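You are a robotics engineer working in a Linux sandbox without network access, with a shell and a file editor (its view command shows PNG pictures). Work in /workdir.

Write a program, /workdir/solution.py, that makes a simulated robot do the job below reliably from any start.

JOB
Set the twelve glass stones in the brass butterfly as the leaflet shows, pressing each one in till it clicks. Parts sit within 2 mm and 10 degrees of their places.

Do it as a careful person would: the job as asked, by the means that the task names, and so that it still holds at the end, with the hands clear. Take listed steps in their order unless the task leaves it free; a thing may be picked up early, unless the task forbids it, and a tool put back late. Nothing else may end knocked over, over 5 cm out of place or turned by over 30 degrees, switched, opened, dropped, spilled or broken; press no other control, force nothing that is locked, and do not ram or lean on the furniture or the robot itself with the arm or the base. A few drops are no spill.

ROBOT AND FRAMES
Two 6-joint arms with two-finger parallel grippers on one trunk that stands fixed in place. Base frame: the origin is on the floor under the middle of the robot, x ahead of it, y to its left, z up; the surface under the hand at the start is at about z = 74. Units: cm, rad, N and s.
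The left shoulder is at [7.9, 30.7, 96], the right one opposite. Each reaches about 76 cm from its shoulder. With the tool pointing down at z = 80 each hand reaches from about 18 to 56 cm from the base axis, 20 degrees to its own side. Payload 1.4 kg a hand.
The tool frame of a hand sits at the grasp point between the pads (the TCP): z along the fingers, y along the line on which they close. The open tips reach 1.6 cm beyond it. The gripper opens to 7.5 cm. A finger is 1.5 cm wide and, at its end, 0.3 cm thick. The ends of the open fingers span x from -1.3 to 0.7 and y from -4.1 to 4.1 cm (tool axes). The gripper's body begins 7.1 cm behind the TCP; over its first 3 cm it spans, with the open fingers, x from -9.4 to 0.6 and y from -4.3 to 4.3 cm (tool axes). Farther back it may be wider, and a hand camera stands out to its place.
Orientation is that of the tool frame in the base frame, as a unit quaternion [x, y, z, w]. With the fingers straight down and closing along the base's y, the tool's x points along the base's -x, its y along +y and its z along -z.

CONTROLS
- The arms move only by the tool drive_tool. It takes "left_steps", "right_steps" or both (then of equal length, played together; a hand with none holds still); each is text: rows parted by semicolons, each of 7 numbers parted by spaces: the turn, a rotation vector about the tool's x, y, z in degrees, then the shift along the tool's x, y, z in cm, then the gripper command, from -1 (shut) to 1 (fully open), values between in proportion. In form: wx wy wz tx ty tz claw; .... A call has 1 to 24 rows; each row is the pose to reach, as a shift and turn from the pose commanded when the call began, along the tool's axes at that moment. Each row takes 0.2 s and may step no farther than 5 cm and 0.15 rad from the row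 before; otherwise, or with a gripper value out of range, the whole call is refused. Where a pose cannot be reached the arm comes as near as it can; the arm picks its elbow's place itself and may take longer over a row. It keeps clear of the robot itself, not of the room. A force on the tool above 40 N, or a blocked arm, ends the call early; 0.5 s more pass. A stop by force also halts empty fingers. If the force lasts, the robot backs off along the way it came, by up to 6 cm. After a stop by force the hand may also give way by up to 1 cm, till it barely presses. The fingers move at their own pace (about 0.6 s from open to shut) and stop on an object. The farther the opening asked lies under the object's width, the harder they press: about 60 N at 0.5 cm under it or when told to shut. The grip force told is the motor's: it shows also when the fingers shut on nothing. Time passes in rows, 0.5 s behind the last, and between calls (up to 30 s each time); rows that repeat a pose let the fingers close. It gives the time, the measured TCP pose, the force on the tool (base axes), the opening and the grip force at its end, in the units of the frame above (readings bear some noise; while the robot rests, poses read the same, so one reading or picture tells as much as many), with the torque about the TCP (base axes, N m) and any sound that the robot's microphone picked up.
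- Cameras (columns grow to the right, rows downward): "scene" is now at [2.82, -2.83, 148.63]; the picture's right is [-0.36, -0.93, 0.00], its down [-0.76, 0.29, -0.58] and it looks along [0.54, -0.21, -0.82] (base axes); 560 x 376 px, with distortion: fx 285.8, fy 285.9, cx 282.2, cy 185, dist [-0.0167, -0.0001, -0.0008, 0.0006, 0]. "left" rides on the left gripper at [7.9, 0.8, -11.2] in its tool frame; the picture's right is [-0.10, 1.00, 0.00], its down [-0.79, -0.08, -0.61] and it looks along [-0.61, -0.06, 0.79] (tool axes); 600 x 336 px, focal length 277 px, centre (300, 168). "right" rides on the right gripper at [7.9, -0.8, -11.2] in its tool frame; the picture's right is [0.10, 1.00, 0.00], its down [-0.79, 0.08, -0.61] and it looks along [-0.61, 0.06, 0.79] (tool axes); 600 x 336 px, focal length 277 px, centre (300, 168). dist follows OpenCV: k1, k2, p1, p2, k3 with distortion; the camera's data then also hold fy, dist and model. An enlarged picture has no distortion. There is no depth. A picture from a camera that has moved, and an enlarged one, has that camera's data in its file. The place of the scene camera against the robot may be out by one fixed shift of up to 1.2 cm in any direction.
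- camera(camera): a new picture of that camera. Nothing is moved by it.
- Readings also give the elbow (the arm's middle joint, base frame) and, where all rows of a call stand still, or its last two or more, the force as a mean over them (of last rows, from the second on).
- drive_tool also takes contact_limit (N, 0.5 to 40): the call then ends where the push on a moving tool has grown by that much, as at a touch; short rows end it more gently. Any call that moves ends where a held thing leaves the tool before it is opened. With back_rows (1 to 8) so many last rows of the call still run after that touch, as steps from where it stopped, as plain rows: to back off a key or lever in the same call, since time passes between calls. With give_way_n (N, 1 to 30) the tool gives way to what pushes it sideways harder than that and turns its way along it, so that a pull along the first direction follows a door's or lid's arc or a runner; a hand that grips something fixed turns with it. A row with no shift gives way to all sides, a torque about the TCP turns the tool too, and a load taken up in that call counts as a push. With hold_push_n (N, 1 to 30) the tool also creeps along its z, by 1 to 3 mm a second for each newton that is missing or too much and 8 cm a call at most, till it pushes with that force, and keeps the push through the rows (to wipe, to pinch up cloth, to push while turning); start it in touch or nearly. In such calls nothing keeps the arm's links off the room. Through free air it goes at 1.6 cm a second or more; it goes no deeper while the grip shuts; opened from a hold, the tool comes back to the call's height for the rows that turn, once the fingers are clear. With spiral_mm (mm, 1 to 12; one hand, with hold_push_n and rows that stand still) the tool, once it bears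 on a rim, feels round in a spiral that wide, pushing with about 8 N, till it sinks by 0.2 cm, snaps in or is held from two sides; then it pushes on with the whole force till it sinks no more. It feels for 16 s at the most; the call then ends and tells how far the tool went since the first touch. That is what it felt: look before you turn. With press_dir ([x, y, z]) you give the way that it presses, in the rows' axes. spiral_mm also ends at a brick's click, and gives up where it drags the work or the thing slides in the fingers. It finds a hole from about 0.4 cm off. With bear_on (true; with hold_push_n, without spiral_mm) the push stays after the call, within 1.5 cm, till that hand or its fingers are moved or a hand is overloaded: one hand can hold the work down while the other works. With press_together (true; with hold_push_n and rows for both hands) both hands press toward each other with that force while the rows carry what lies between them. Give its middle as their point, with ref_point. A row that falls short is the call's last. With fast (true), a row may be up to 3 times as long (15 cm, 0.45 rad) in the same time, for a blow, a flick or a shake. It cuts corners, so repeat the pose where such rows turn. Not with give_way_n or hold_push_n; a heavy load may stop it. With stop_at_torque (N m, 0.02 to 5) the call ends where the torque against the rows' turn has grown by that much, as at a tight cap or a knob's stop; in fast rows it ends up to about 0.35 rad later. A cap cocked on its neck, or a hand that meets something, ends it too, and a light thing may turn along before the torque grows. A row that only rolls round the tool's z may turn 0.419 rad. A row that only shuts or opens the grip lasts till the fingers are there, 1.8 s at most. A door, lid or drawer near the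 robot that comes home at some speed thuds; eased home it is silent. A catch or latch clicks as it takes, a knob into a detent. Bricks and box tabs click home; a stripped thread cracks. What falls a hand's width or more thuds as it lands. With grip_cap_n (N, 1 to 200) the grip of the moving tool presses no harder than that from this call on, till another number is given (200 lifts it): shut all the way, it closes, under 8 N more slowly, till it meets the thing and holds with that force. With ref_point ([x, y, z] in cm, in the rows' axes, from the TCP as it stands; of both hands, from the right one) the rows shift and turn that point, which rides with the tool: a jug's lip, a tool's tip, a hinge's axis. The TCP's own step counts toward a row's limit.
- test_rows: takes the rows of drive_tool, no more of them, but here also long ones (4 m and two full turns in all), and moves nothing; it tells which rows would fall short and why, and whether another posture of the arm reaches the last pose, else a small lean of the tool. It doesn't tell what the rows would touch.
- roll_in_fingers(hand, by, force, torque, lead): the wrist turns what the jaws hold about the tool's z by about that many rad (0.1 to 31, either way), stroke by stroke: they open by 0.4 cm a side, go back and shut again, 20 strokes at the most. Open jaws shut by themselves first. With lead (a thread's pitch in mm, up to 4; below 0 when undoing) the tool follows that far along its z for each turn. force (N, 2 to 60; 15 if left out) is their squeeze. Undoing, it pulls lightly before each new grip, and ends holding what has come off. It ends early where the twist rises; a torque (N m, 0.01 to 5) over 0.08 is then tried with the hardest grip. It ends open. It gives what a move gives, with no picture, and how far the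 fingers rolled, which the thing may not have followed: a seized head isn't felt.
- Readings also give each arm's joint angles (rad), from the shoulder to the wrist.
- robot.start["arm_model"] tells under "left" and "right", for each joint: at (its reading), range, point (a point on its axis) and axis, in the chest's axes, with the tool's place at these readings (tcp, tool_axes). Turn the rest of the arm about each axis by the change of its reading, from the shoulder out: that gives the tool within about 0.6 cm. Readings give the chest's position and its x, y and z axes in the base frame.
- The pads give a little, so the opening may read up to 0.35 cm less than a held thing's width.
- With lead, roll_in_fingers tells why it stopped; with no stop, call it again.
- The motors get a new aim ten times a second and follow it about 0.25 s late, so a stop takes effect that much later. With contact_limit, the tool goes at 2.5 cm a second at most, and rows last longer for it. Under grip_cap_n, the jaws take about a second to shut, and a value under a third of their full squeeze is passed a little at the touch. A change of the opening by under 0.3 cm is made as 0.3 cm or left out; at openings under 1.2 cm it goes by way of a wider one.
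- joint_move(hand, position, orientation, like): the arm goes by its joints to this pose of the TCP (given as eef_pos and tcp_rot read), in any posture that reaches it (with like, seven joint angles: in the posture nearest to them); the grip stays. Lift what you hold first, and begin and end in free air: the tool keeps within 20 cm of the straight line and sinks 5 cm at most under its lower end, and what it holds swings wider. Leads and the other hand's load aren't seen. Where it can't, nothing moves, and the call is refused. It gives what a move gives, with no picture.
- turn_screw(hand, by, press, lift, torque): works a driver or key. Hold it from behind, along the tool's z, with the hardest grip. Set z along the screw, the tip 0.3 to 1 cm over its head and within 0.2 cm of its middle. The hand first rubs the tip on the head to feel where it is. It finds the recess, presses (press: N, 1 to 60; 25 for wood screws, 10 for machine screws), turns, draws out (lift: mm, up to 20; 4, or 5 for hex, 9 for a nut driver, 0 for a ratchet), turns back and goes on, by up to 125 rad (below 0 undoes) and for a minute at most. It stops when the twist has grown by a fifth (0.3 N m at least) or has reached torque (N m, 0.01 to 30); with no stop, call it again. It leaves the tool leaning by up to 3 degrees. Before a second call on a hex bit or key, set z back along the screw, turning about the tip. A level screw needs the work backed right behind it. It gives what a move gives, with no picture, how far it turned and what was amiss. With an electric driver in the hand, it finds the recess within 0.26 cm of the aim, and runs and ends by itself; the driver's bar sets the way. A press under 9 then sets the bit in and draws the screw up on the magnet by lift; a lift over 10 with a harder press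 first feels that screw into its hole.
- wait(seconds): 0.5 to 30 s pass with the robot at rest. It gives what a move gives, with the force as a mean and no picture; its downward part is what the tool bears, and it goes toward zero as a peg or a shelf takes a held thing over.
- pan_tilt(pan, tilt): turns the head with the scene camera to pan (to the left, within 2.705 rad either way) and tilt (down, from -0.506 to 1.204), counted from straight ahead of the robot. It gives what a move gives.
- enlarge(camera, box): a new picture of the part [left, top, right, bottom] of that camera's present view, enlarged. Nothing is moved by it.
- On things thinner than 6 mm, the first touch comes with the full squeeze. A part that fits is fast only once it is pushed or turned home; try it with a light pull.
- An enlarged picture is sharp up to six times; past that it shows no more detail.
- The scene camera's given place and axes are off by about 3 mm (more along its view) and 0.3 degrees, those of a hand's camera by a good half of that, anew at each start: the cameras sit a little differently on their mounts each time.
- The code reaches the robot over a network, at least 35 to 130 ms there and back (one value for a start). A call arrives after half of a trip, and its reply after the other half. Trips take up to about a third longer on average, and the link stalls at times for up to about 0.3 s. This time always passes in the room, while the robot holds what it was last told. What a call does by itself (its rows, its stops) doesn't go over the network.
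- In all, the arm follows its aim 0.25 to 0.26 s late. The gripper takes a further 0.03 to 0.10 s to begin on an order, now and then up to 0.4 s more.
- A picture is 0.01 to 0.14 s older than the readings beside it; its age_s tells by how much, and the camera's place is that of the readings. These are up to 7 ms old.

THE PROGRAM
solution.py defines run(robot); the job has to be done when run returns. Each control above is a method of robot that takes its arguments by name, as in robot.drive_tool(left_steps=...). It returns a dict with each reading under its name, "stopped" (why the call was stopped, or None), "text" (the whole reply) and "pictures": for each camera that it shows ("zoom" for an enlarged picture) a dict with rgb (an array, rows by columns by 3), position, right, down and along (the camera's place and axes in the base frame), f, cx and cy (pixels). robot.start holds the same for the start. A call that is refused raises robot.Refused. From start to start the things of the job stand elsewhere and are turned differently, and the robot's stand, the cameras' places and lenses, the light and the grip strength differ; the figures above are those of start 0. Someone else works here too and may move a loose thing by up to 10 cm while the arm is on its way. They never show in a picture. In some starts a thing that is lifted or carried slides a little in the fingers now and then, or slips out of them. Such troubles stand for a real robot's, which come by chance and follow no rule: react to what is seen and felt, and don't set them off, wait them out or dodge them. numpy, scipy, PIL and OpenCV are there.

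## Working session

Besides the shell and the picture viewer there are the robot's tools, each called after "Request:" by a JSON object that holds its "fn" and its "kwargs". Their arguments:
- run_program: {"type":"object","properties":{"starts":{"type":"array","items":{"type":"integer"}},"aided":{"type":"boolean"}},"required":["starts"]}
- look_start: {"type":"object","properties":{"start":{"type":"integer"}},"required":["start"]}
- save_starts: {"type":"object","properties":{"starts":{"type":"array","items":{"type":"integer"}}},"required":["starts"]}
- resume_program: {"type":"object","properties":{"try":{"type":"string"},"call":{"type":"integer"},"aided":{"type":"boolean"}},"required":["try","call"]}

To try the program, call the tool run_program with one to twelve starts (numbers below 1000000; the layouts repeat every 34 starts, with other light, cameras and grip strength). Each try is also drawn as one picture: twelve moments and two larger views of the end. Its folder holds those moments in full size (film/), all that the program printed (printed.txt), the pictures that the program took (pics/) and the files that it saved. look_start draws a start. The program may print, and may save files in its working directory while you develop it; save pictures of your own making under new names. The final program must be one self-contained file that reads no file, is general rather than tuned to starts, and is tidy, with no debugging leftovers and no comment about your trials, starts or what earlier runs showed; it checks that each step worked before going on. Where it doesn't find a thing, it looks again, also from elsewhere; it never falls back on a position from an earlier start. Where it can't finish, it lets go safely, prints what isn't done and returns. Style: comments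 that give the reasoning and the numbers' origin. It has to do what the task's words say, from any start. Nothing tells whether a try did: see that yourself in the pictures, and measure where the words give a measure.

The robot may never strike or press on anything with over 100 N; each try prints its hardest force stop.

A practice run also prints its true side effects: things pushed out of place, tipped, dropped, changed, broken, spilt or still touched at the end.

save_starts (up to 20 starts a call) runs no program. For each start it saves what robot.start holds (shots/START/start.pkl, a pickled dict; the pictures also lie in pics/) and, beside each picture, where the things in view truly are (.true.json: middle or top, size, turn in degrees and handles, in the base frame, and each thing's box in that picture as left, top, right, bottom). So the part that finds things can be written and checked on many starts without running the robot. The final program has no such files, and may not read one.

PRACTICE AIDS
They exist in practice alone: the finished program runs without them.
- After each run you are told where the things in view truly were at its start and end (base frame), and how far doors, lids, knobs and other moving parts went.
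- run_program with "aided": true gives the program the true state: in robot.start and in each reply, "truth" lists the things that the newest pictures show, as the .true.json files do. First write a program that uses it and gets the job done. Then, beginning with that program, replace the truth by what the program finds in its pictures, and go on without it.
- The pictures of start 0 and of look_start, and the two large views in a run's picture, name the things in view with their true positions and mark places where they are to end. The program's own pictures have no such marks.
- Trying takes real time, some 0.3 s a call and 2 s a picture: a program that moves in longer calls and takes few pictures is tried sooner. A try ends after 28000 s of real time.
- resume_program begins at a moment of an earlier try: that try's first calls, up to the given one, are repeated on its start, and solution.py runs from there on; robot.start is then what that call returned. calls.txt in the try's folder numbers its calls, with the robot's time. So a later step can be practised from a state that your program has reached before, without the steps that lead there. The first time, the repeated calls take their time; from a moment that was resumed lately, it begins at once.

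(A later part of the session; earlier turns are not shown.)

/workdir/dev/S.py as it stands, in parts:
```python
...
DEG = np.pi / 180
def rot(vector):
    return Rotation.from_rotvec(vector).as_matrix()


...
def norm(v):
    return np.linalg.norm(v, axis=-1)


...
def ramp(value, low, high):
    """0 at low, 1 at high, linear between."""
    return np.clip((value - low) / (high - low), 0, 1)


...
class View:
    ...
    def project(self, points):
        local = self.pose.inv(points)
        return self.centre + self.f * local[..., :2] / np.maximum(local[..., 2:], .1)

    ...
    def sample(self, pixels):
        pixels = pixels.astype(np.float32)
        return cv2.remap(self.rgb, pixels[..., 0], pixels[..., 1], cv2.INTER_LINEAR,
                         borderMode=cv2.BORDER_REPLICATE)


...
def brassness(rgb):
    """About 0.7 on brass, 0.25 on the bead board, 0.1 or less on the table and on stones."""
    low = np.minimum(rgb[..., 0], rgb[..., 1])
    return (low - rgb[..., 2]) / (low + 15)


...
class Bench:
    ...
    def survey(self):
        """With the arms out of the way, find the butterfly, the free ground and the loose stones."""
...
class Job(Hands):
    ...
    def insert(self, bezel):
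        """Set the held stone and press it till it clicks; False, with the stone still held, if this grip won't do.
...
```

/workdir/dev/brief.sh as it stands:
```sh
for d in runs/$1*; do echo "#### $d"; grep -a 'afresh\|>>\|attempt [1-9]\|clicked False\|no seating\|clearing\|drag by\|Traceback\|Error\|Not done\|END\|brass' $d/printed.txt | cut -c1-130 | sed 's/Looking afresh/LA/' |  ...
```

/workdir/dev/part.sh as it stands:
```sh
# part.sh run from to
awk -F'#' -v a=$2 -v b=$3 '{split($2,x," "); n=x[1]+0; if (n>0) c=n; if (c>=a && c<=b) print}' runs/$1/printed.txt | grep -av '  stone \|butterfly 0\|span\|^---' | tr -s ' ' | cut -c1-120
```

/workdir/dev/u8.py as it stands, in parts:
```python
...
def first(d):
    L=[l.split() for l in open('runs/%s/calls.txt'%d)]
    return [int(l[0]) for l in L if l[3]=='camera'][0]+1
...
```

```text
truly, at the start (base frame, cm): brass butterfly middle [55.9, -7.1, 74.3], turned -95.0 degrees; oval purple stone middle [35.0, -34.6, 74.7], turned -155.0 degrees; long black stone middle [53.3, -14.7, 75.0], turned 139.0 degrees; large round blue stone middle [52.9, 12.8, 74.7], turned 160.0 degrees; large round blue stone middle [60.2, -27.3, 74.7], turned 10.0 degrees; square pink stone middle [46.9, -11.5, 75.0], turned -30.0 degrees; square pink stone middle [40.3, -6.7, 75.5], turned -16.0 degrees; medium round red stone middle [45.9, -7.8, 74.9], turned 37.0 degrees; medium round red stone middle [27.4, -3.3, 74.7], turned -168.0 degrees; six-sided green stone middle [42.4, -2.6, 74.7], turned -147.0 degrees; six-sided green stone middle [56.7, -5.2, 75.0], turned 161.0 degrees; small round white stone middle [27.2, -10.7, 74.7], turned -100.0 degrees; small round white stone middle [36.5, -4.3, 75.5], turned -77.0 degrees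; beige bead board middle [34.7, -8.0, 74.4], turned -90.0 degrees; brass candle holder middle [38.7, 22.5, 75.6], turned -90.0 degrees; daisy figure middle [44.7, 22.5, 77.1], turned -90.0 degrees
truly, at the end (base frame, cm): brass butterfly middle [55.0, -6.4, 74.3], turned -93.0 degrees; oval purple stone middle [57.1, -6.6, 75.0], turned -93.0 degrees; long black stone middle [52.1, -6.3, 75.0], turned 86.0 degrees; large round blue stone middle [58.4, -1.4, 75.0], turned 131.0 degrees; large round blue stone middle [57.8, -11.8, 75.0], turned -2.0 degrees; square pink stone middle [60.6, -16.1, 75.1], turned -93.0 degrees; square pink stone middle [61.6, 2.5, 75.1], turned -4.0 degrees; medium round red stone middle [57.8, 2.7, 75.0], turned 154.0 degrees; medium round red stone middle [56.8, -15.9, 75.0], turned 42.0 degrees; six-sided green stone middle [51.1, -10.6, 75.0], turned -153.0 degrees; six-sided green stone middle [51.6, -1.9, 75.0], turned 147.0 degrees; small round white stone middle [47.9, -12.9, 75.0], turned 132.0 degrees; small round white stone middle [48.6, 0.7, 75.0], turned -93.0 degrees; pink mailer left front ear middle [31.5, -57.8, 74.1], turned to -0.0 degrees (shut 90.0, open 0.0); pink mailer front wall middle [31.4, -68.0, 74.1], turned to 0.0 degrees (shut 90.0, open 0.0); pink mailer left wall top middle [39.7, -53.0, 74.1], turned to -0.0 degrees (shut 90.0, open 0.0)
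truly, parts that move: pink mailer left front ear turns from 90 (shut) to 0 (open) degrees: -0 at the start, -0 to -0 on the way, -0 at the end; pink mailer left wall top turns from 90 (shut) to 0 (open) degrees: -0 at the start, -0 to -0 on the way, -0 at the end; pink mailer left inner wall turns from 90 (shut) to 0 (open) degrees: -0 at the start, -0 to -0 on the way, -0 at the end; pink mailer front wall turns from 90 (shut) to 0 (open) degrees: 0 at the start, 0 to 0 on the way, 0 at the end; pink mailer left outer wall turns from 90 (shut) to 0 (open) degrees: -0 at the start, -0 to -0 on the way, -0 at the end
8 -1.09 -0.  ] [-0.  -0.  -1.5]
#613   lag [ 1.48 -1.06 -0.  ] [ 1.23 -0.85 -1.5 ]
#614   lag [ 0.87 -0.6  -0.  ] [ 2.45 -1.73 -1.5 ]
#615   lag [ 0.15 -0.13 -0.  ] [ 3.32 -2.32 -1.5 ]
#615   lag [ 0.15 -0.13 -0.  ] [ 3.32 -2.32 -1.5 ]
#622 butterfly 0.64 791 [54.78 -6.65 73.55] -93.29868956620422
#632 off home [-1.01  0.66 -0.  ]
All twelve stones are set.
----------------------------------------------------------------------------------------------------------------------------------------------------------------------------------------------------------------------------------------------------------------------------------------------------------------------------------------------------------------------------------------------------------------------------------------------------------------------------------------------------------------------------------------------------------------------------------------------------------------------------------------------------------------------------------------------------------------------------------------------------------------------------------------------------------------------------------------------------------------------------------------------------------------------------------------------------------------------------------------------------------------------------------------------------------------------------------------------------------------------------------------------------------------------------------------------------------------------------------------------------------------------------------------------------------------------------------------------------------------------------------------------------------------------------------------------------------------------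--------------------------------------------------------------------------------------------------------------------------------------------------------------------------------------------------------------------------------------------------------------------------------------------------------------------------------------------------------------------------------------------------------------------------------------------------------------------------------------------------------------------------------------------------------------------------------------------------------------------------------------------------------------------------------------------------------------
END done 12 calls 632 real 907 cpu 114

start 259: the program ran to its end; ended at 966 s after 646 calls; force stops 0; side effects: none; picture: runs/032_start259/film.png
truly, at the start (base frame, cm): brass butterfly middle [59.0, -13.1, 74.3], turned -88.0 degrees; oval purple stone middle [44.2, -23.9, 75.2], turned -65.0 degrees; long black stone middle [49.7, -1.0, 74.7], turned -85.0 degrees; large round blue stone middle [33.6, -19.6, 75.5], turned -124.0 degrees; large round blue stone middle [39.5, -12.5, 75.5], turned 155.0 degrees; square pink stone middle [33.1, -37.8, 74.7], turned 155.0 degrees; square pink stone middle [39.7, 6.5, 75.2], turned -52.0 degrees; medium round red stone middle [38.6, -7.0, 75.5], turned -164.0 degrees; medium round red stone middle [61.2, -27.6, 74.7], turned -98.0 degrees; six-sided green stone middle [59.6, 7.8, 74.7], turned -51.0 degrees; six-sided green stone middle [47.9, -11.6, 74.7], turned 56.0 degrees; small round white stone middle [55.3, -33.5, 74.7], turned -81.0 degrees; small round white stone middle [52.9, 5.0, 74.7], turned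 88.0 degrees; beige bead board middle [38.1, -12.1, 74.4], turned -93.0 degrees; brass candle holder middle [43.7, 17.5, 75.6], turned -90.0 degrees; brass candle holder middle [43.7, 22.8, 75.6], turned -90.0 degrees
truly, at the end (base frame, cm): brass butterfly middle [58.9, -14.1, 74.3], turned -90.0 degrees; oval purple stone middle [61.1, -14.1, 75.0], turned -90.0 degrees; long black stone middle [56.1, -14.1, 75.0], turned -90.0 degrees; large round blue stone middle [62.1, -19.3, 75.0], turned -157.0 degrees; large round blue stone middle [62.0, -8.9, 75.0], turned 135.0 degrees; square pink stone middle [65.1, -23.4, 75.1], turned -179.0 degrees; square pink stone middle [65.0, -4.8, 75.1], turned 180.0 degrees; medium round red stone middle [61.2, -4.8, 75.0], turned 179.0 degrees; medium round red stone middle [61.3, -23.4, 75.0], turned -112.0 degrees; six-sided green stone middle [55.3, -18.5, 75.0], turned -149.0 degrees; six-sided green stone middle [55.2, -9.7, 75.0], turned 90.0 degrees; small round white stone middle [52.2, -20.9, 75.0], turned -67.0 degrees; small round white stone middle [52.1, -7.3, 75.0], turned 46.0 degrees; pink mailer left front ear middle [36.5, -62.8, 74.1], turned to -0.0 degrees (shut 90.0, open 0.0); pink mailer front wall middle [36.4, -73.0, 74.1], turned to 0.0 degrees (shut 90.0, open 0.0); pink mailer left inner wall middle [44.7, -54.6, 74.1], turned to -0.0 degrees (shut 90.0, open 0.0)
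truly, parts that move: pink mailer left inner wall turns from 90 (shut) to 0 (open) degrees: -0 at the start, -0 to -0 on the way, -0 at the end; pink mailer left wall top turns from 90 (shut) to 0 (open) degrees: -0 at the start, -0 to -0 on the way, -0 at the end; pink mailer left outer wall turns from 90 (shut) to 0 (open) degrees: -0 at the start, -0 to -0 on the way, -0 at the end; pink mailer left front ear turns from 90 (shut) to 0 (open) degrees: -0 at the start, -0 to -0 on the way, -0 at the end; pink mailer front wall turns from 90 (shut) to 0 (open) degrees: 0 at the start, 0 to 0 on the way, 0 at the end
2.47 -0.  ] [-0.  -0.  -1.5]
#628   lag [ 0.8   2.34 -0.  ] [ 0.49  1.42 -1.5 ]
#629   lag [ 0.11  0.61 -0.  ] [ 0.97  2.84 -1.5 ]
#629   lag [ 0.11  0.61 -0.  ] [ 0.97  2.84 -1.5 ]
#629   lag [ 0.11  0.61 -0.  ] [ 0.97  2.84 -1.5 ]
#636 butterfly 0.66 781 [ 60.08 -13.63  73.59] -89.60969135808286
#646 off home [-0.14 -1.   -0.  ]
All twelve stones are set.
----------------------------------------------------------------------------------------------------------------------------------------------------------------------------------------------------------------------------------------------------------------------------------------------------------------------------------------------------------------------------------------------------------------------------------------------------------------------------------------------------------------------------------------------------------------------------------------------------------------------------------------------------------------------------------------------------------------------------------------------------------------------------------------------------------------------------------------------------------------------------------------------------------------------------------------------------------------------------------------------------------------------------------------------------------------------------------------------------------------------------------------------------------------------------------------------------------------------------------------------------------------------------------------------------------------------------------------------------------------------------------------------------------------------------------------------------------------------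--------------------------------------------------------------------------------------------------------------------------------------------------------------------------------------------------------------------------------------------------------------------------------------------------------------------------------------------------------------------------------------------------------------------------------------------------------------------------------------------------------------------------------------------------------------------------------------------------------------------------------------------------------------------------------------------------------------
END done 12 calls 646 real 881 cpu 116

start 272: the program ran to its end; ended at 958 s after 662 calls; force stops 0; side effects: none; picture: runs/032_start272/film.png
truly, at the start (base frame, cm): brass butterfly middle [63.3, -16.1, 74.3], turned -91.0 degrees; oval purple stone middle [62.9, -7.9, 74.9], turned 46.0 degrees; long black stone middle [60.3, -15.9, 75.4], turned 51.0 degrees; large round blue stone middle [41.9, 9.9, 74.7], turned 93.0 degrees; large round blue stone middle [62.9, 3.9, 74.7], turned 162.0 degrees; square pink stone middle [43.9, -29.1, 75.5], turned -11.0 degrees; square pink stone middle [39.7, -28.5, 75.5], turned 105.0 degrees; medium round red stone middle [67.2, -10.6, 75.3], turned 22.0 degrees; medium round red stone middle [53.6, -37.5, 74.7], turned 20.0 degrees; six-sided green stone middle [31.2, -7.4, 74.7], turned -92.0 degrees; six-sided green stone middle [48.8, -23.4, 74.7], turned 99.0 degrees; small round white stone middle [32.6, -14.6, 74.7], turned -93.0 degrees; small round white stone middle [48.9, -19.3, 74.7], turned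 40.0 degrees; beige bead board middle [39.7, -13.0, 74.4], turned -90.0 degrees; brass candle holder middle [43.7, 17.5, 75.6], turned -90.0 degrees; bracelet box middle [49.7, -44.5, 74.9], turned -4.0 degrees
truly, at the end (base frame, cm): brass butterfly middle [62.9, -16.9, 74.3], turned -93.0 degrees; oval purple stone middle [65.1, -17.1, 75.0], turned -94.0 degrees; long black stone middle [60.1, -16.8, 75.0], turned 86.0 degrees; large round blue stone middle [65.8, -22.3, 75.0], turned 42.0 degrees; large round blue stone middle [66.4, -11.9, 75.0], turned 109.0 degrees; square pink stone middle [69.6, -8.0, 75.1], turned -3.0 degrees; square pink stone middle [68.6, -26.6, 75.1], turned 87.0 degrees; medium round red stone middle [65.8, -7.8, 75.0], turned 19.0 degrees; medium round red stone middle [64.8, -26.4, 75.0], turned 20.0 degrees; six-sided green stone middle [59.1, -21.1, 75.0], turned -93.0 degrees; six-sided green stone middle [59.6, -12.4, 75.0], turned 87.0 degrees; small round white stone middle [56.6, -9.8, 75.0], turned 87.0 degrees; small round white stone middle [55.9, -23.4, 75.0], turned 19.0 degrees; pink mailer left front ear middle [36.5, -62.8, 74.1], turned to -0.0 degrees (shut 90.0, open 0.0); pink mailer front wall middle [36.4, -73.0, 74.1], turned to 0.0 degrees (shut 90.0, open 0.0); pink mailer left inner wall middle [44.7, -54.6, 74.1], turned to -0.0 degrees (shut 90.0, open 0.0)
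truly, parts that move: pink mailer left front ear turns from 90 (shut) to 0 (open) degrees: -0 at the start, -0 to -0 on the way, -0 at the end; pink mailer front wall turns from 90 (shut) to 0 (open) degrees: 0 at the start, 0 to 0 on the way, 0 at the end; pink mailer left inner wall turns from 90 (shut) to 0 (open) degrees: -0 at the start, -0 to -0 on the way, -0 at the end; pink mailer left wall top turns from 90 (shut) to 0 (open) degrees: -0 at the start, -0 to -0 on the way, -0 at the end; pink mailer left lid wing turns from 90 (shut) to 0 (open) degrees: 0 at the start, 0 to 0 on the way, 0 at the end
2.32 -0.  ] [-0.  -0.  -1.5]
#643   lag [ 0.91  1.91 -0.  ] [ 0.61  1.37 -1.5 ]
#644   lag [ 0.52  0.73 -0.  ] [ 1.26  2.72 -1.5 ]
#645   lag [ 0.39  0.44 -0.  ] [ 1.78  3.45 -1.5 ]
#645   lag [ 0.39  0.44 -0.  ] [ 1.78  3.45 -1.5 ]
#652 butterfly 0.62 766 [ 62.92 -17.18  73.35] -92.66330796170392
#662 off home [-0.32 -0.85 -0.  ]
All twelve stones are set.
----------------------------------------------------------------------------------------------------------------------------------------------------------------------------------------------------------------------------------------------------------------------------------------------------------------------------------------------------------------------------------------------------------------------------------------------------------------------------------------------------------------------------------------------------------------------------------------------------------------------------------------------------------------------------------------------------------------------------------------------------------------------------------------------------------------------------------------------------------------------------------------------------------------------------------------------------------------------------------------------------------------------------------------------------------------------------------------------------------------------------------------------------------------------------------------------------------------------------------------------------------------------------------------------------------------------------------------------------------------------------------------------------------------------------------------------------------------------------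--------------------------------------------------------------------------------------------------------------------------------------------------------------------------------------------------------------------------------------------------------------------------------------------------------------------------------------------------------------------------------------------------------------------------------------------------------------------------------------------------------------------------------------------------------------------------------------------------------------------------------------------------------------------------------------------------------
END done 12 calls 662 real 919 cpu 127

start 107: the program ran to its end; ended at 938 s after 611 calls; force stops 0; side effects: none; picture: runs/032_start107/film.png
truly, at the start (base frame, cm): brass butterfly middle [55.5, 3.8, 74.3], turned -105.0 degrees; oval purple stone middle [61.6, -7.2, 75.1], turned -135.0 degrees; long black stone middle [57.9, -15.5, 74.7], turned 158.0 degrees; large round blue stone middle [27.3, -24.6, 75.1], turned -169.0 degrees; large round blue stone middle [53.2, -8.7, 74.7], turned -64.0 degrees; square pink stone middle [25.6, -16.4, 74.7], turned -101.0 degrees; square pink stone middle [31.5, 23.9, 74.7], turned 22.0 degrees; medium round red stone middle [27.7, -11.5, 75.0], turned 133.0 degrees; medium round red stone middle [45.7, -3.7, 74.9], turned -167.0 degrees; six-sided green stone middle [40.0, 14.5, 74.7], turned 55.0 degrees; six-sided green stone middle [27.7, -3.7, 75.1], turned 145.0 degrees; small round white stone middle [46.1, -15.0, 74.7], turned 22.0 degrees; small round white stone middle [53.9, -15.0, 74.7], turned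 -88.0 degrees; beige bead board middle [34.6, -9.4, 74.4], turned -91.0 degrees; brass candle holder middle [38.7, 22.5, 75.6], turned -90.0 degrees; daisy figure middle [44.7, 22.5, 77.1], turned -90.0 degrees
truly, at the end (base frame, cm): brass butterfly middle [53.1, 5.6, 74.3], turned -106.0 degrees; oval purple stone middle [55.1, 5.0, 75.0], turned -105.0 degrees; long black stone middle [50.3, 6.4, 75.0], turned -107.0 degrees; large round blue stone middle [54.7, -0.2, 75.0], turned 164.0 degrees; large round blue stone middle [57.6, 9.7, 75.0], turned -61.0 degrees; square pink stone middle [56.4, -5.0, 75.1], turned 165.0 degrees; square pink stone middle [61.6, 12.8, 75.1], turned 74.0 degrees; medium round red stone middle [52.7, -4.0, 75.0], turned 23.0 degrees; medium round red stone middle [57.9, 13.9, 75.0], turned -129.0 degrees; six-sided green stone middle [50.8, 10.9, 75.0], turned 14.0 degrees; six-sided green stone middle [48.3, 2.4, 75.0], turned 13.0 degrees; small round white stone middle [48.5, 14.0, 75.0], turned 51.0 degrees; small round white stone middle [44.7, 1.0, 75.0], turned -62.0 degrees; pink mailer left front ear middle [31.5, -57.8, 74.1], turned to -0.0 degrees (shut 90.0, open 0.0); pink mailer front wall middle [31.4, -68.0, 74.1], turned to 0.0 degrees (shut 90.0, open 0.0); pink mailer left wall top middle [39.7, -53.0, 74.1], turned to -0.0 degrees (shut 90.0, open 0.0)
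truly, parts that move: pink mailer left front ear turns from 90 (shut) to 0 (open) degrees: -0 at the start, -0 to -0 on the way, -0 at the end; pink mailer left outer wall turns from 90 (shut) to 0 (open) degrees: -0 at the start, -0 to -0 on the way, -0 at the end; pink mailer left wall top turns from 90 (shut) to 0 (open) degrees: -0 at the start, -0 to -0 on the way, -0 at the end; pink mailer front wall turns from 90 (shut) to 0 (open) degrees: 0 at the start, 0 to 0 on the way, 0 at the end; pink mailer left inner wall turns from 90 (shut) to 0 (open) degrees: -0 at the start, -0 to -0 on the way, -0 at the end
5 0.1 ]
#590    settled 2 [0.1  0.04 0.08] yaw 0.3
#591    worked [ 0.05 -0.15  0.06]
#592    press 10 False [0.6, 0.5, 12.9] [-0.08 -0.09 -0.09]
#593    press 16 True [2.6, 2.9, 17.7] [-0.14 -0.14 -0.27]
#594   attempt 0 clicked True
#601 butterfly 0.63 883 [52.66  5.5  73.42] -106.11889445539315
#611 off home [-2.47  1.88 -0.  ]
All twelve stones are set.
----------------------------------------------------------------------------------------------------------------------------------------------------------------------------------------------------------------------------------------------------------------------------------------------------------------------------------------------------------------------------------------------------------------------------------------------------------------------------------------------------------------------------------------------------------------------------------------------------------------------------------------------------------------------------------------------------------------------------------------------------------------------------------------------------------------------------------------------------------------------------------------------------------------------------------------------------------------------------------------------------------------------------------------------------------------------------------------------------------------------------------------------------------------------------------------------------------------------------------------------------------------------------------------------------------------------------------------------------------------------------------------------------------------------------------------------------------------------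--------------------------------------------------------------------------------------------------------------------------------------------------------------------------------------------------------------------------------------------------------------------------------------------------------------------------------------------------------------------------------------------------------------------------------------------------------------------------------------------------------------------------------------------------------------------------------------------------------------------------------------------------------------------------------------------------------------
END done 12 calls 611 real 840 cpu 100

start 248: the program ran to its end; ended at 1126 s after 850 calls; force stops 0; side effects: none; picture: runs/032_start248/film.png
truly, at the start (base frame, cm): brass butterfly middle [60.4, 0.0, 74.3], turned -98.0 degrees; oval purple stone middle [36.5, 27.1, 74.7], turned -130.0 degrees; long black stone middle [60.9, 3.0, 75.0], turned -107.0 degrees; large round blue stone middle [32.1, -3.3, 74.7], turned 149.0 degrees; large round blue stone middle [39.8, -24.1, 74.7], turned -12.0 degrees; square pink stone middle [49.8, -10.9, 74.7], turned 63.0 degrees; square pink stone middle [44.1, 20.4, 75.5], turned -92.0 degrees; medium round red stone middle [60.7, 9.2, 75.1], turned -67.0 degrees; medium round red stone middle [33.8, -11.0, 75.0], turned 31.0 degrees; six-sided green stone middle [51.7, 5.5, 74.9], turned 151.0 degrees; six-sided green stone middle [51.6, -17.8, 74.7], turned 17.0 degrees; small round white stone middle [45.8, -13.3, 75.5], turned 39.0 degrees; small round white stone middle [60.4, -3.5, 75.0], turned -134.0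 degrees; beige bead board middle [39.8, 3.0, 74.4], turned -87.0 degrees; brass candle holder middle [43.7, 32.5, 75.6], turned -90.0 degrees; daisy figure middle [49.7, 32.5, 77.1], turned -90.0 degrees
truly, at the end (base frame, cm): brass butterfly middle [59.7, 0.5, 74.3], turned -95.0 degrees; oval purple stone middle [61.9, 0.3, 75.0], turned -95.0 degrees; long black stone middle [56.9, 0.7, 75.0], turned -95.0 degrees; large round blue stone middle [63.3, 5.4, 75.0], turned 175.0 degrees; large round blue stone middle [62.4, -5.0, 75.0], turned -5.0 degrees; square pink stone middle [65.1, -9.3, 75.1], turned -5.0 degrees; square pink stone middle [66.7, 9.2, 75.1], turned -96.0 degrees; medium round red stone middle [62.9, 9.5, 75.0], turned -28.0 degrees; medium round red stone middle [61.3, -9.0, 75.0], turned -117.0 degrees; six-sided green stone middle [56.5, 5.1, 75.0], turned 85.0 degrees; six-sided green stone middle [55.7, -3.6, 75.0], turned 25.0 degrees; small round white stone middle [45.8, -13.3, 75.5], turned 39.0 degrees; small round white stone middle [53.6, 7.8, 75.0], turned -27.0 degrees; pink mailer front wall middle [36.4, -58.0, 74.1], turned to 0.0 degrees (shut 90.0, open 0.0); pink mailer left front ear middle [36.5, -47.7, 74.1], turned to -0.0 degrees (shut 90.0, open 0.0); pink mailer right front ear middle [36.5, -68.3, 74.1], turned to -0.0 degrees (shut 90.0, open 0.0)
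truly, parts that move: pink mailer left front ear turns from 90 (shut) to 0 (open) degrees: -0 at the start, -0 to -0 on the way, -0 at the end; pink mailer front wall turns from 90 (shut) to 0 (open) degrees: 0 at the start, 0 to 0 on the way, 0 at the end; pink mailer right front ear turns from 90 (shut) to 0 (open) degrees: -0 at the start, -0 to -0 on the way, -0 at the end; pink mailer left inner wall turns from 90 (shut) to 0 (open) degrees: -0 at the start, -0 to -0 on the way, -0 at the end; pink mailer left wall top turns from 90 (shut) to 0 (open) degrees: -0 at the start, -0 to -0 on the way, -0 at the end
[ 1.33 -1.09 -0.  ] [ 1.1  -1.02 -1.5 ]
#832   lag [ 0.91 -0.55 -0.  ] [ 2.26 -1.97 -1.5 ]
#833   lag [ 0.32  0.1  -0.  ] [ 3.18 -2.52 -1.5 ]
#833   lag [ 0.32  0.1  -0.  ] [ 3.18 -2.52 -1.5 ]
#840 butterfly 0.61 763 [58.93  0.11 73.95] -94.984245287905
#850   stone white [75.   45.83] 0.72
#850 off home [-0.71  0.41  0.  ]
Not done: stones not set: white.
-----------------------------------------------------------------------------------------------------------------------------------------------------------------------------------------------------------------------------------------------------------------------------------------------------------------------------------------------------------------------------------------------------------------------------------------------------------------------------------------------------------------------------------------------------------------------------------------------------------------------------------------------------------------------------------------------------------------------------------------------------------------------------------------------------------------------------------------------------------------------------------------------------------------------------------------------------------------------------------------------------------------------------------------------------------------------------------------------------------------------------------------------------------------------------------------------------------------------------------------------------------------------------------------------------------------------------------------------------------------------------------------------------------------------------------------------------------------------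-------------------------------------------------------------------------------------------------------------------------------------------------------------------------------------------------------------------------------------------------------------------------------------------------------------------------------------------------------------------------------------------------------------------------------------------------------------------------------------------------------------------------------------------------------------------------------------------------------------------------------------------------------------------------------------------------------------
END done 11 calls 850 real 1035 cpu 131

start 235: the program ran to its end; ended at 686 s after 479 calls; force stops 0; side effects: none; picture: runs/032_start235/film.png
truly, at the start (base frame, cm): brass butterfly middle [52.0, -8.4, 74.3], turned 102.0 degrees; oval purple stone middle [36.8, 3.8, 74.7], turned 176.0 degrees; long black stone middle [45.7, -13.9, 75.0], turned 76.0 degrees; large round blue stone middle [23.6, -30.3, 75.3], turned 150.0 degrees; large round blue stone middle [26.5, -19.8, 75.5], turned 4.0 degrees; square pink stone middle [23.9, -11.6, 75.5], turned -12.0 degrees; square pink stone middle [41.5, -36.3, 74.7], turned -47.0 degrees; medium round red stone middle [37.5, -14.5, 74.7], turned 110.0 degrees; medium round red stone middle [41.2, -2.7, 74.9], turned -43.0 degrees; six-sided green stone middle [41.1, -9.0, 74.7], turned 31.0 degrees; six-sided green stone middle [44.4, -29.5, 74.7], turned -134.0 degrees; small round white stone middle [36.8, -0.9, 74.7], turned -72.0 degrees; small round white stone middle [44.7, 9.0, 74.7], turned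 -31.0 degrees; beige bead board middle [28.6, -12.0, 74.4], turned -92.0 degrees; brass candle holder middle [33.7, 17.5, 75.6], turned -90.0 degrees; daisy figure middle [39.7, 17.5, 77.1], turned -90.0 degrees
truly, at the end (base frame, cm): brass butterfly middle [52.0, -8.6, 74.3], turned 102.0 degrees; oval purple stone middle [49.9, -9.0, 75.0], turned 102.0 degrees; long black stone middle [54.8, -8.0, 75.0], turned 102.0 degrees; large round blue stone middle [47.8, -4.1, 75.0], turned -100.0 degrees; large round blue stone middle [50.0, -14.3, 75.0], turned -33.0 degrees; square pink stone middle [44.1, -0.7, 75.1], turned -80.0 degrees; square pink stone middle [47.9, -18.9, 75.1], turned 12.0 degrees; medium round red stone middle [47.8, 0.1, 75.0], turned 124.0 degrees; medium round red stone middle [51.6, -18.1, 75.0], turned -56.0 degrees; six-sided green stone middle [56.5, -12.1, 75.0], turned 42.0 degrees; six-sided green stone middle [54.7, -3.5, 75.0], turned -78.0 degrees; small round white stone middle [60.0, -13.8, 75.0], turned -78.0 degrees; small round white stone middle [57.2, -0.5, 75.0], turned -56.0 degrees; pink mailer left front ear middle [26.5, -62.8, 74.1], turned to -0.0 degrees (shut 90.0, open 0.0); pink mailer left inner wall middle [34.7, -54.6, 74.1], turned to -0.0 degrees (shut 90.0, open 0.0); pink mailer left wall top middle [34.7, -58.0, 74.1], turned to -0.0 degrees (shut 90.0, open 0.0)
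truly, parts that move: pink mailer left inner wall turns from 90 (shut) to 0 (open) degrees: -0 at the start, -0 to -0 on the way, -0 at the end; pink mailer left wall top turns from 90 (shut) to 0 (open) degrees: -0 at the start, -0 to -0 on the way, -0 at the end; pink mailer left outer wall turns from 90 (shut) to 0 (open) degrees: -0 at the start, -0 to -0 on the way, -0 at the end; pink mailer left front ear turns from 90 (shut) to 0 (open) degrees: -0 at the start, -0 to -0 on the way, -0 at the end
ft [ 0.1  -0.01  0.16]
#457    settled 4 [0.07 0.03 0.07] yaw 0.0
#458    worked [-0.11  0.12  0.06]
#459    press 10 False [-0.9, -0.8, 11.4] [-0.23 -0.01 -0.19]
#460    press 16 True [2.9, 2.1, 17.8] [-0.48 -0.14 -0.55]
#461   attempt 0 clicked True
#469 butterfly 0.59 817 [52.12 -7.49 73.46] 101.90445052715411
#479 off home None
All twelve stones are set.
---------------------------------------------------------------------------------------------------------------------------------------------------------------------------------------------------------------------------------------------------------------------------------------------------------------------------------------------------------------------------------------------------------------------------------------------------------------------------------------------------------------------------------------------------------------------------------------------------------------------------------------------------------------------------------------------------------------------------------------------------------------------------------------------------------------------------------------------------------------------------------------------------------------------------------------------------------------------------------------------------------------------------------------------------------------------------------------------------------------------------------------------------------------------------------------------------------------------------------------------------------------------------------------------------------------------------------------------------------------------------------------------------------------------------------------------------------------------------------------------------------------------------------------------------------------------------------------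---------------------------------------------------------------------------------------------------------------------------------------------------------------------------------------------------------------------------------------------------------------------------------------------------------------------------------------------------------------------------------------------------------------------------------------------------------------------------------------------------------------------------------------------------------------------------------------------
END done 12 calls 479 real 674 cpu 94
```

```bash
cd /workdir; sh dev/brief.sh 032 | cut -c1-900; grep -a "stone white" runs/032_start248/printed.txt | tr -s ' ' | tr '\n' ';' | cut -c1-900; echo; grep -ah "^#[0-9]* butterfly" runs/03*/printed.txt runs/02[2-5]*/printed.txt | awk '{print $3}' | sort -n | uniq -c | head -8 | tr '\n' ';'; python3 dev/u1.py 032_start248:839 032_start287:511 | cut -c1-900
```

```text
#### runs/032_start107
#16 drag by blue right cost 0.8;LA: the blue stone is not where it was seen.;#197 attempt 0 clicked False;#211 attempt 1 clicked False;LA: the blue stone does not click in.;#328 no seating inf;#350 no seating inf;END done 12 calls 611 real 840 cpu 100;
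#### runs/032_start108
#69 drag by blue right cost 0.6;#102 clearing green;#147 no seating inf;#253 clearing white;#349 no seating inf;#570 no seating inf;LA: the white stone is not where it was seen.;#618 no seating inf;#641 no seating inf;#684 attempt 0 clicked False;#700 attempt 1 clicked False;LA: the white stone does not click in.;#769 drag by blue right cost 0.6;END done 12 calls 806 real 1150 cpu 144;
#### runs/032_start221
#130 drag by blue right cost 0.6;#163 clearing green;#603 drag by black right cost 0.4;END done 12 calls 632 real 907 cpu 114;
#### runs/032_start235
#41 no seating inf;#219 clearing red;END done 12 calls 479 real 674 cpu 94;
#### runs/032_start248
#70 drag by green right cost 0.9;#208 clearing white;#389 no seating inf;#410 no seating inf;#540 no seating inf;LA: neither hand can get at the white stone.;LA: neither hand can get at the white stone.;LA: neither hand can get at the white stone.;LA: neither hand can get at the white stone.;LA: neither hand can get at the white stone.;LA: neither hand can get at the white stone.;LA: neither hand can get at the white stone.;LA: neither hand can get at the white stone.;LA: neither hand can get at the white stone.;LA: neither hand can get at the white stone.;LA: neither hand can get at the white stone.;LA: neither hand can get at the white stone.;LA: neither hand can get at the white stone.;LA: neither hand can get at the white stone.;LA: neither hand can get at the white stone.;LA: neither hand can get at the white stone.;#807 drag by green right cost 0.9;Not done: stones not set: white.;
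#### runs/032_start259
#99 drag by black right cost 0.7;#170 no seating inf;#292 no seating inf;#498 no seating inf;#617 drag by black right cost 0.7;END done 12 calls 646 real 881 cpu 116;
#### runs/032_start272
#101 drag by green right cost 0.9;LA: the purple stone is not where it was seen.;#211 clearing red;#266 no seating inf;#321 no seating inf;#550 no seating inf;#633 drag by black right cost 0.9;END done 12 calls 662 real 919 cpu 127;
#### runs/032_start287
#76 no seating inf;#177 clearing white;#296 clearing green;#404 no seating inf;END done 12 calls 522 real 747 cpu 101;
#16 stone white [60. -4.] 0.93;#16 stone white [75. 45.83] 0.7;#115 stone white [57.67 -0.83] 0.94;#115 stone white [75. 45.83] 0.72;#597 stone white [75. 45.83] 0.7;#609 stone white [75. 45.83] 0.7;#621 stone white [75. 45.83] 0.71;#633 stone white [75. 45.83] 0.71;#660 stone white [75. 45.83] 0.68;#672 stone white [75. 45.83] 0.71;#684 stone white [75. 45.83] 0.7;#696 stone white [75. 45.83] 0.71;#708 stone white [74.83 45.83] 0.73;#720 stone white [75. 45.83] 0.7;#732 stone white [74.83 45.83] 0.72;#744 stone white [74.83 45.83] 0.7;#771 stone white [75. 45.83] 0.71;#783 stone white [75. 45.83] 0.7;#795 stone white [74.83 45.83] 0.7;#807 stone white [75. 45.83] 0.7;#850 stone white [75. 45.83] 0.72;

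      1 0.49;      1 0.53;      1 0.54;      1 0.55;      1 0.56;      2 0.57;      2 0.58;      3 0.59;032_start248:839 [58.884  0.112 74.011] [186.25  182.875 174.125] board 429.97222222222223 [(0.99, 'green', [55.8, 4.8]), (0.98, 'green', [55.2, -4.0]), (0.95, 'blue', [63.0, 5.0]), (0.95, 'red', [60.8, -9.5]), (0.95, 'red', [62.3, 9.3]), (0.94, 'blue', [62.2, -5.3]), (0.9, 'white', [53.0, 7.5]), (0.84, 'purple', [61.5, 0.0]), (0.68, 'white', [74.8, 45.8]), (0.67, 'black', [56.7, 0.3]), (0.65, 'pink', [65.5, 8.8]), (0.63, 'pink', [63.8, -9.7]), (0.54, 'white', [45.7, -13.8]), (0.35, 'black', [60.5, -5.2]), (0.35, 'black', [61.3, 5.0]), (0.21, 'white', [59.7, 35.3])]
032_start287:511 [ 53.797 -19.727  74.049] [210.301 215.094 219.455] board 430.72222222222223 [(0.99, 'green', [57.3, -24.3]), (0.99, 'green', [57.7, -15.5]), (0.97, 'pink', [47.3, -29.0]), (0.96, 'red', [51.8, -10.3]), (0.95, 'blue', [50.8, -25.0]), (0.94, 'blue', [51.2, -14.5]), (0.91, 'red', [51.3, -29.2]), (0.91, 'white', [60.8, -13.2]), (0.9, 'purple', [51.7, -19.7]), (0.88, 'white', [60.5, -26.8]), (0.77, 'pink', [48.3, -10.2]), (0.7, 'black', [56.8, -19.8]), (0.33, 'black', [49.3, -24.5]), (0.33, 'black', [49.5, -14.0]), (0.22, 'black', [46.0, 41.2]), (0.22, 'black', [70.5, 7.7])]
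```

View /workdir/v/a.png

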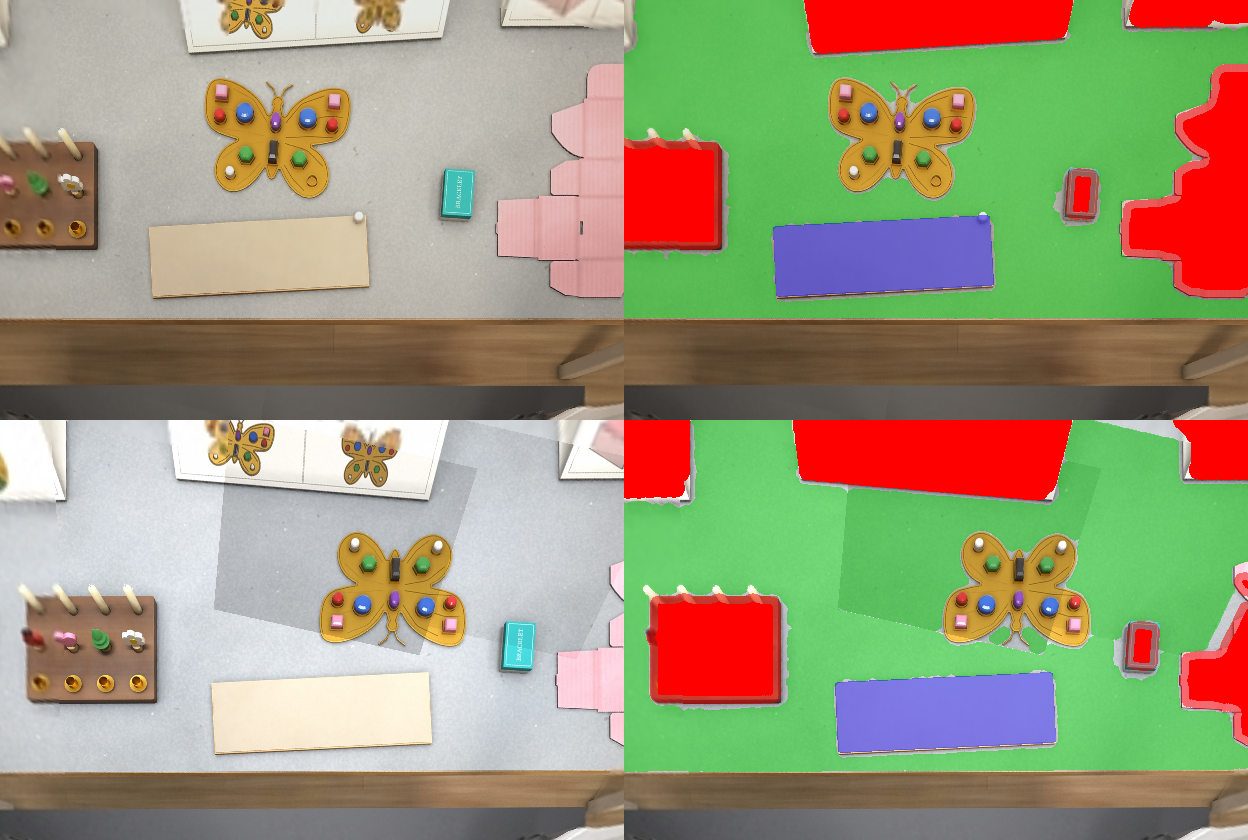

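```bash
cd /workdir && sh dev/part.sh 032_start107 168 262; echo; sh dev/part.sh 032_start108 655 745 | head -60
```

```text
#170 == bezel 3 blue
#173 found blue [ 26.83 -25.1 74.28] tilt 21 score 1.25 rival 0.74 TRUE [ 27.3 -24.6 75.1] 22
#174 grasp cost 3.9 lean 40 q [-0.12 0.16 2.79 -0.05 0.67 -1.15] width 2.7
#176 settled 0 [0.21 0.04 0.16] yaw 0.0
#177 again [-0.01 0.13 0.03] tilt 21 score 1.14 colour 0.90
#180 settled 2 [-0.01 -0.02 -0.06] yaw 0.1
#181 width 2.61 [ 0.03 -0.06 0.04]
#183 held [-0.01 -0.02 0.02] rot [ 2. -1. -1.] score 0.31
#183 seating cost 0.2 lean 31 q [ 0.53 1.06 1.09 0.47 0.1 -0.13]
#188 held [0. 0. 0.] rot [0. 0. 0.] score 0.28
#188 sight 907 [-0.17 0.21 0.09] [ 0.1 -0.2 0.2]
#188 lead 179 slope 0.20 doubt 0.40
#191 sight 874 [0.04 0.03 0.17] [ 0.2 -0.3 -0. ]
#191 drift [0.04 0.03 0.08]
#192 settled 0 [0.06 0.05 0.01] yaw 0.3
#193 worked [-0.04 -0.22 0.4 ]
#194 press 10 False [0.6, 0.6, 13.5] [-0.26 -0.18 0.18]
#195 press 16 False [0.1, 0.8, 19.6] [-0.5 -0.3 -0.06]
#196 press 22 False [0.5, 0.7, 25.0] [-0.76 -0.48 -0.4 ]
#197 attempt 0 clicked False
#200 held [0. 0. 0.] rot [0. 0. 0.] score 0.16
#200 sight 987 [ 0.02 -0.04 0.18] [ 0.2 -0.3 0.1]
#200 lead 156 slope 0.20 doubt 0.25
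#203 sight 901 [-0.02 0.04 0.16] [ 0.1 -0.3 -0.1]
#203 drift [-0.02 0.04 -0.02]
#206 settled 2 [ 0.08 0.04 -0.06] yaw -0.0
#207 worked [-0.1 -0.22 0.35]
#208 press 10 False [2.9, 1.4, 15.0] [-0.36 -0.13 0.11]
#209 press 16 False [-4.6, -2.9, 18.9] [-0.55 -0.33 -0.13]
#210 press 22 False [-2.5, -1.8, 24.4] [-0.84 -0.49 -0.45]
#211 attempt 1 clicked False
Looking afresh: the blue stone does not click in.
#212 put down at [34. -2. 74.51] lean 32 tilt 1 cost 0.9
#237 found blue [34.36 -1.45 74.7 ] tilt 1 score 1.23 rival 0.66 TRUE [34.9 -1.2 75.5] 0
#238 grasp cost 0.3 lean 32 q [ 0.77 0.52 2.15 -0.08 0.03 -0.02] width 2.7
#240 settled 0 [ 0.14 -0.07 0.09] yaw -0.1
#241 again [ 0.08 -0.05 -0. ] tilt 1 score 1.10 colour 0.72
#244 settled 2 [0.03 0.05 0.03] yaw 0.1
#245 width 2.64 [-0.02 -0.04 -0.02]
#247 held [-0.06 0. -0.03] rot [-0. -0. 0.] score 1.09
#247 seating cost 0.2 lean 32 q [ 0.53 1.04 1.14 0.42 0.09 -0.13]
#252 held [0. 0. 0.] rot [0. 0. 0.] score 0.81
#252 sight 916 [ 0.07 -0.05 0.06] [ 0.1 -0. -0.1]
#252 lead 201 slope 0.20 doubt 0.43
#255 sight 829 [ 0.07 -0.02 0.17] [ 0.3 -0.2 -0.1]
#255 drift [ 0.07 -0.02 0.11]
#260 settled 4 [0.11 0.03 0.15] yaw 0.0
#261 worked [-0.27 0.03 0.15]
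#262 press 10 False [1.0, 0.3, 13.0] [-0.33 -0.18 -0.09]

#655 grasp cost 0.3 lean 32 q [ 0.3 0.43 2.29 -0.19 -0.01 0.02] width 1.4
#658 settled 1 [ 0.25 -0.02 0.08] yaw -0.1
#659 again [ 0.06 -0.07 -0.08] tilt 1 score 0.97 colour 0.70
#666 settled 6 [0.27 0.02 0.09] yaw -0.1
#667 width 1.24 [-0.13 -0.06 -0.06]
#669 held [ 0.04 0.01 -0.11] rot [-0. 1. -1.] score 1.54
#669 seating cost 0.2 lean 33 q [ 0.11 1.04 1.13 0.35 -0.09 0.14]
#673 held [0. 0. 0.] rot [0. 0. 0.] score 1.07
#673 sight 359 [ 0.07 -0.29 -0.02] [-0.2 -0.1 -0.3]
#673 lead 182 slope 0.20 doubt 0.43
#676 sight 354 [-0.03 -0.04 0.15] [-0.1 -0.3 -0. ]
#676 drift [-0.03 -0.04 0.17]
#679 settled 2 [0.11 0.02 0.04] yaw -0.1
#680 worked [-0.28 0.15 0.02]
#681 press 10 False [2.4, 0.9, 11.9] [-0.36 0.1 -0.31]
#682 press 16 False [1.7, 0.1, 15.9] [-0.63 0.17 -0.66]
#683 press 22 False [2.2, 0.0, 21.4] [-0.93 0.2 -1.09]
#684 attempt 0 clicked False
#687 held [0. 0. 0.] rot [0. 0. 0.] score 0.91
#687 sight 337 [-0.05 0.03 0.16] [-0.1 -0.2 0.3]
#687 lead 160 slope 0.20 doubt 0.41
#690 sight 357 [-0.06 0.23 0.18] [-0.2 -0.3 0.2]
#690 drift [-0.06 0.23 0.02]
#695 settled 4 [ 0.32 -0.06 0.17] yaw -0.1
#696 worked [-0.48 0.12 -0.16]
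#697 press 10 False [0.9, 1.3, 9.8] [-0.59 0.19 -0.46]
#698 press 16 False [2.3, 0.5, 16.5] [-0.83 0.19 -0.83]
#699 press 22 False [1.6, 1.0, 21.3] [-1.16 0.19 -1.27]
#700 attempt 1 clicked False
Looking afresh: the white stone does not click in.
#701 put down at [ 44. -18. 75.09] lean 32 tilt 1 cost 0.9
#725 found white [ 43.79 -18.08 75.1 ] tilt 1 score 1.24 rival 1.02 TRUE [ 42.7 -19.1 75.5] 0
#726 grasp cost 0.4 lean 32 q [ 0.21 0.45 2.25 -0.07 0.33 -0.58] width 1.4
#729 settled 1 [ 0.22 -0.04 0.05] yaw -0.1
#730 again [0.04 0.01 0.02] tilt 1 score 1.16 colour 0.80
#732 settled 1 [0.14 0.04 0.01] yaw -0.2
#733 width 1.24 [-0.11 -0.08 0. ]
#735 held [ 0.03 0.03 -0.01] rot [0. 1. 0.] score 1.58
#735 seating cost 0.2 lean 33 q [ 0.11 1.02 1.17 0.32 -0.06 0.1 ]
#739 held [0. 0. 0.] rot [0. 0. 0.] score 1.10
#739 sight 356 [ 0.05 -0.35 -0.02] [-0.2 -0.1 -0.3]
#739 lead 206 slope 0.20 doubt 0.32
#742 sight 337 [0.02 0.06 0.17] [-0.1 -0.3 0.1]
#742 drift [0.02 0.06 0.19]
#745 settled 2 [ 0.04 0. -0.11] yaw 0.0
```

```bash
cd /workdir && python3 - <<'E'
import sys; sys.path.insert(0,'dev')
from u8 import *
# best match with the real butterfly painted out
def best(view,B0,hide=None):
    grid = np.stack(np.meshgrid(np.arange(15, 90, .5), np.arange(-60, 50, .5), [74]), -1)[:, :, 0]
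    brass = ramp(brassness(view.sample(view.project(grid))), .35, .55)
    if hide is not None: brass[norm(grid[...,:2]-hide[:2])<15]=0
    out=[]
    for yaw in np.arange(0, 360, 5) * DEG:
        shape = np.zeros((71, 71), np.float32)
        cv2.fillPoly(shape, [np.int32(B0.outline @ rot(Z * yaw)[:2, :2].T * 2 + 35.5)], 1)
        template = (2 * shape - cv2.dilate(shape, np.ones((7, 7)))) / shape.sum()
        out.append(cv2.matchTemplate(brass, template, cv2.TM_CCORR).max())
    return max(out)
for d in sorted(glob.glob('runs/032_*')+glob.glob('runs/026_*')):
    d=d[5:]; b,fly,views=survey(d,first(d)); print(d[9:],'%.2f/%.2f'%(best(views[0],b.butterfly),best(views[0],b.butterfly,fly.p)),end='; ')
E
```

```text
102 0.77/0.06; 103 0.75/0.05; 104 0.82/0.06; 105 0.80/0.07; 106 0.79/0.07; 107 0.82/0.05; 108 0.81/0.07; 109 0.82/0.07; 110 0.85/0.08; 111 0.83/0.08; 112 0.78/0.06; 113 0.77/0.06; 107 0.82/0.05; 108 0.81/0.07; 221 0.81/0.07; 235 0.79/0.05; 248 0.78/0.04; 259 0.84/0.07; 272 0.79/0.06; 287 0.70/0.05; 
```

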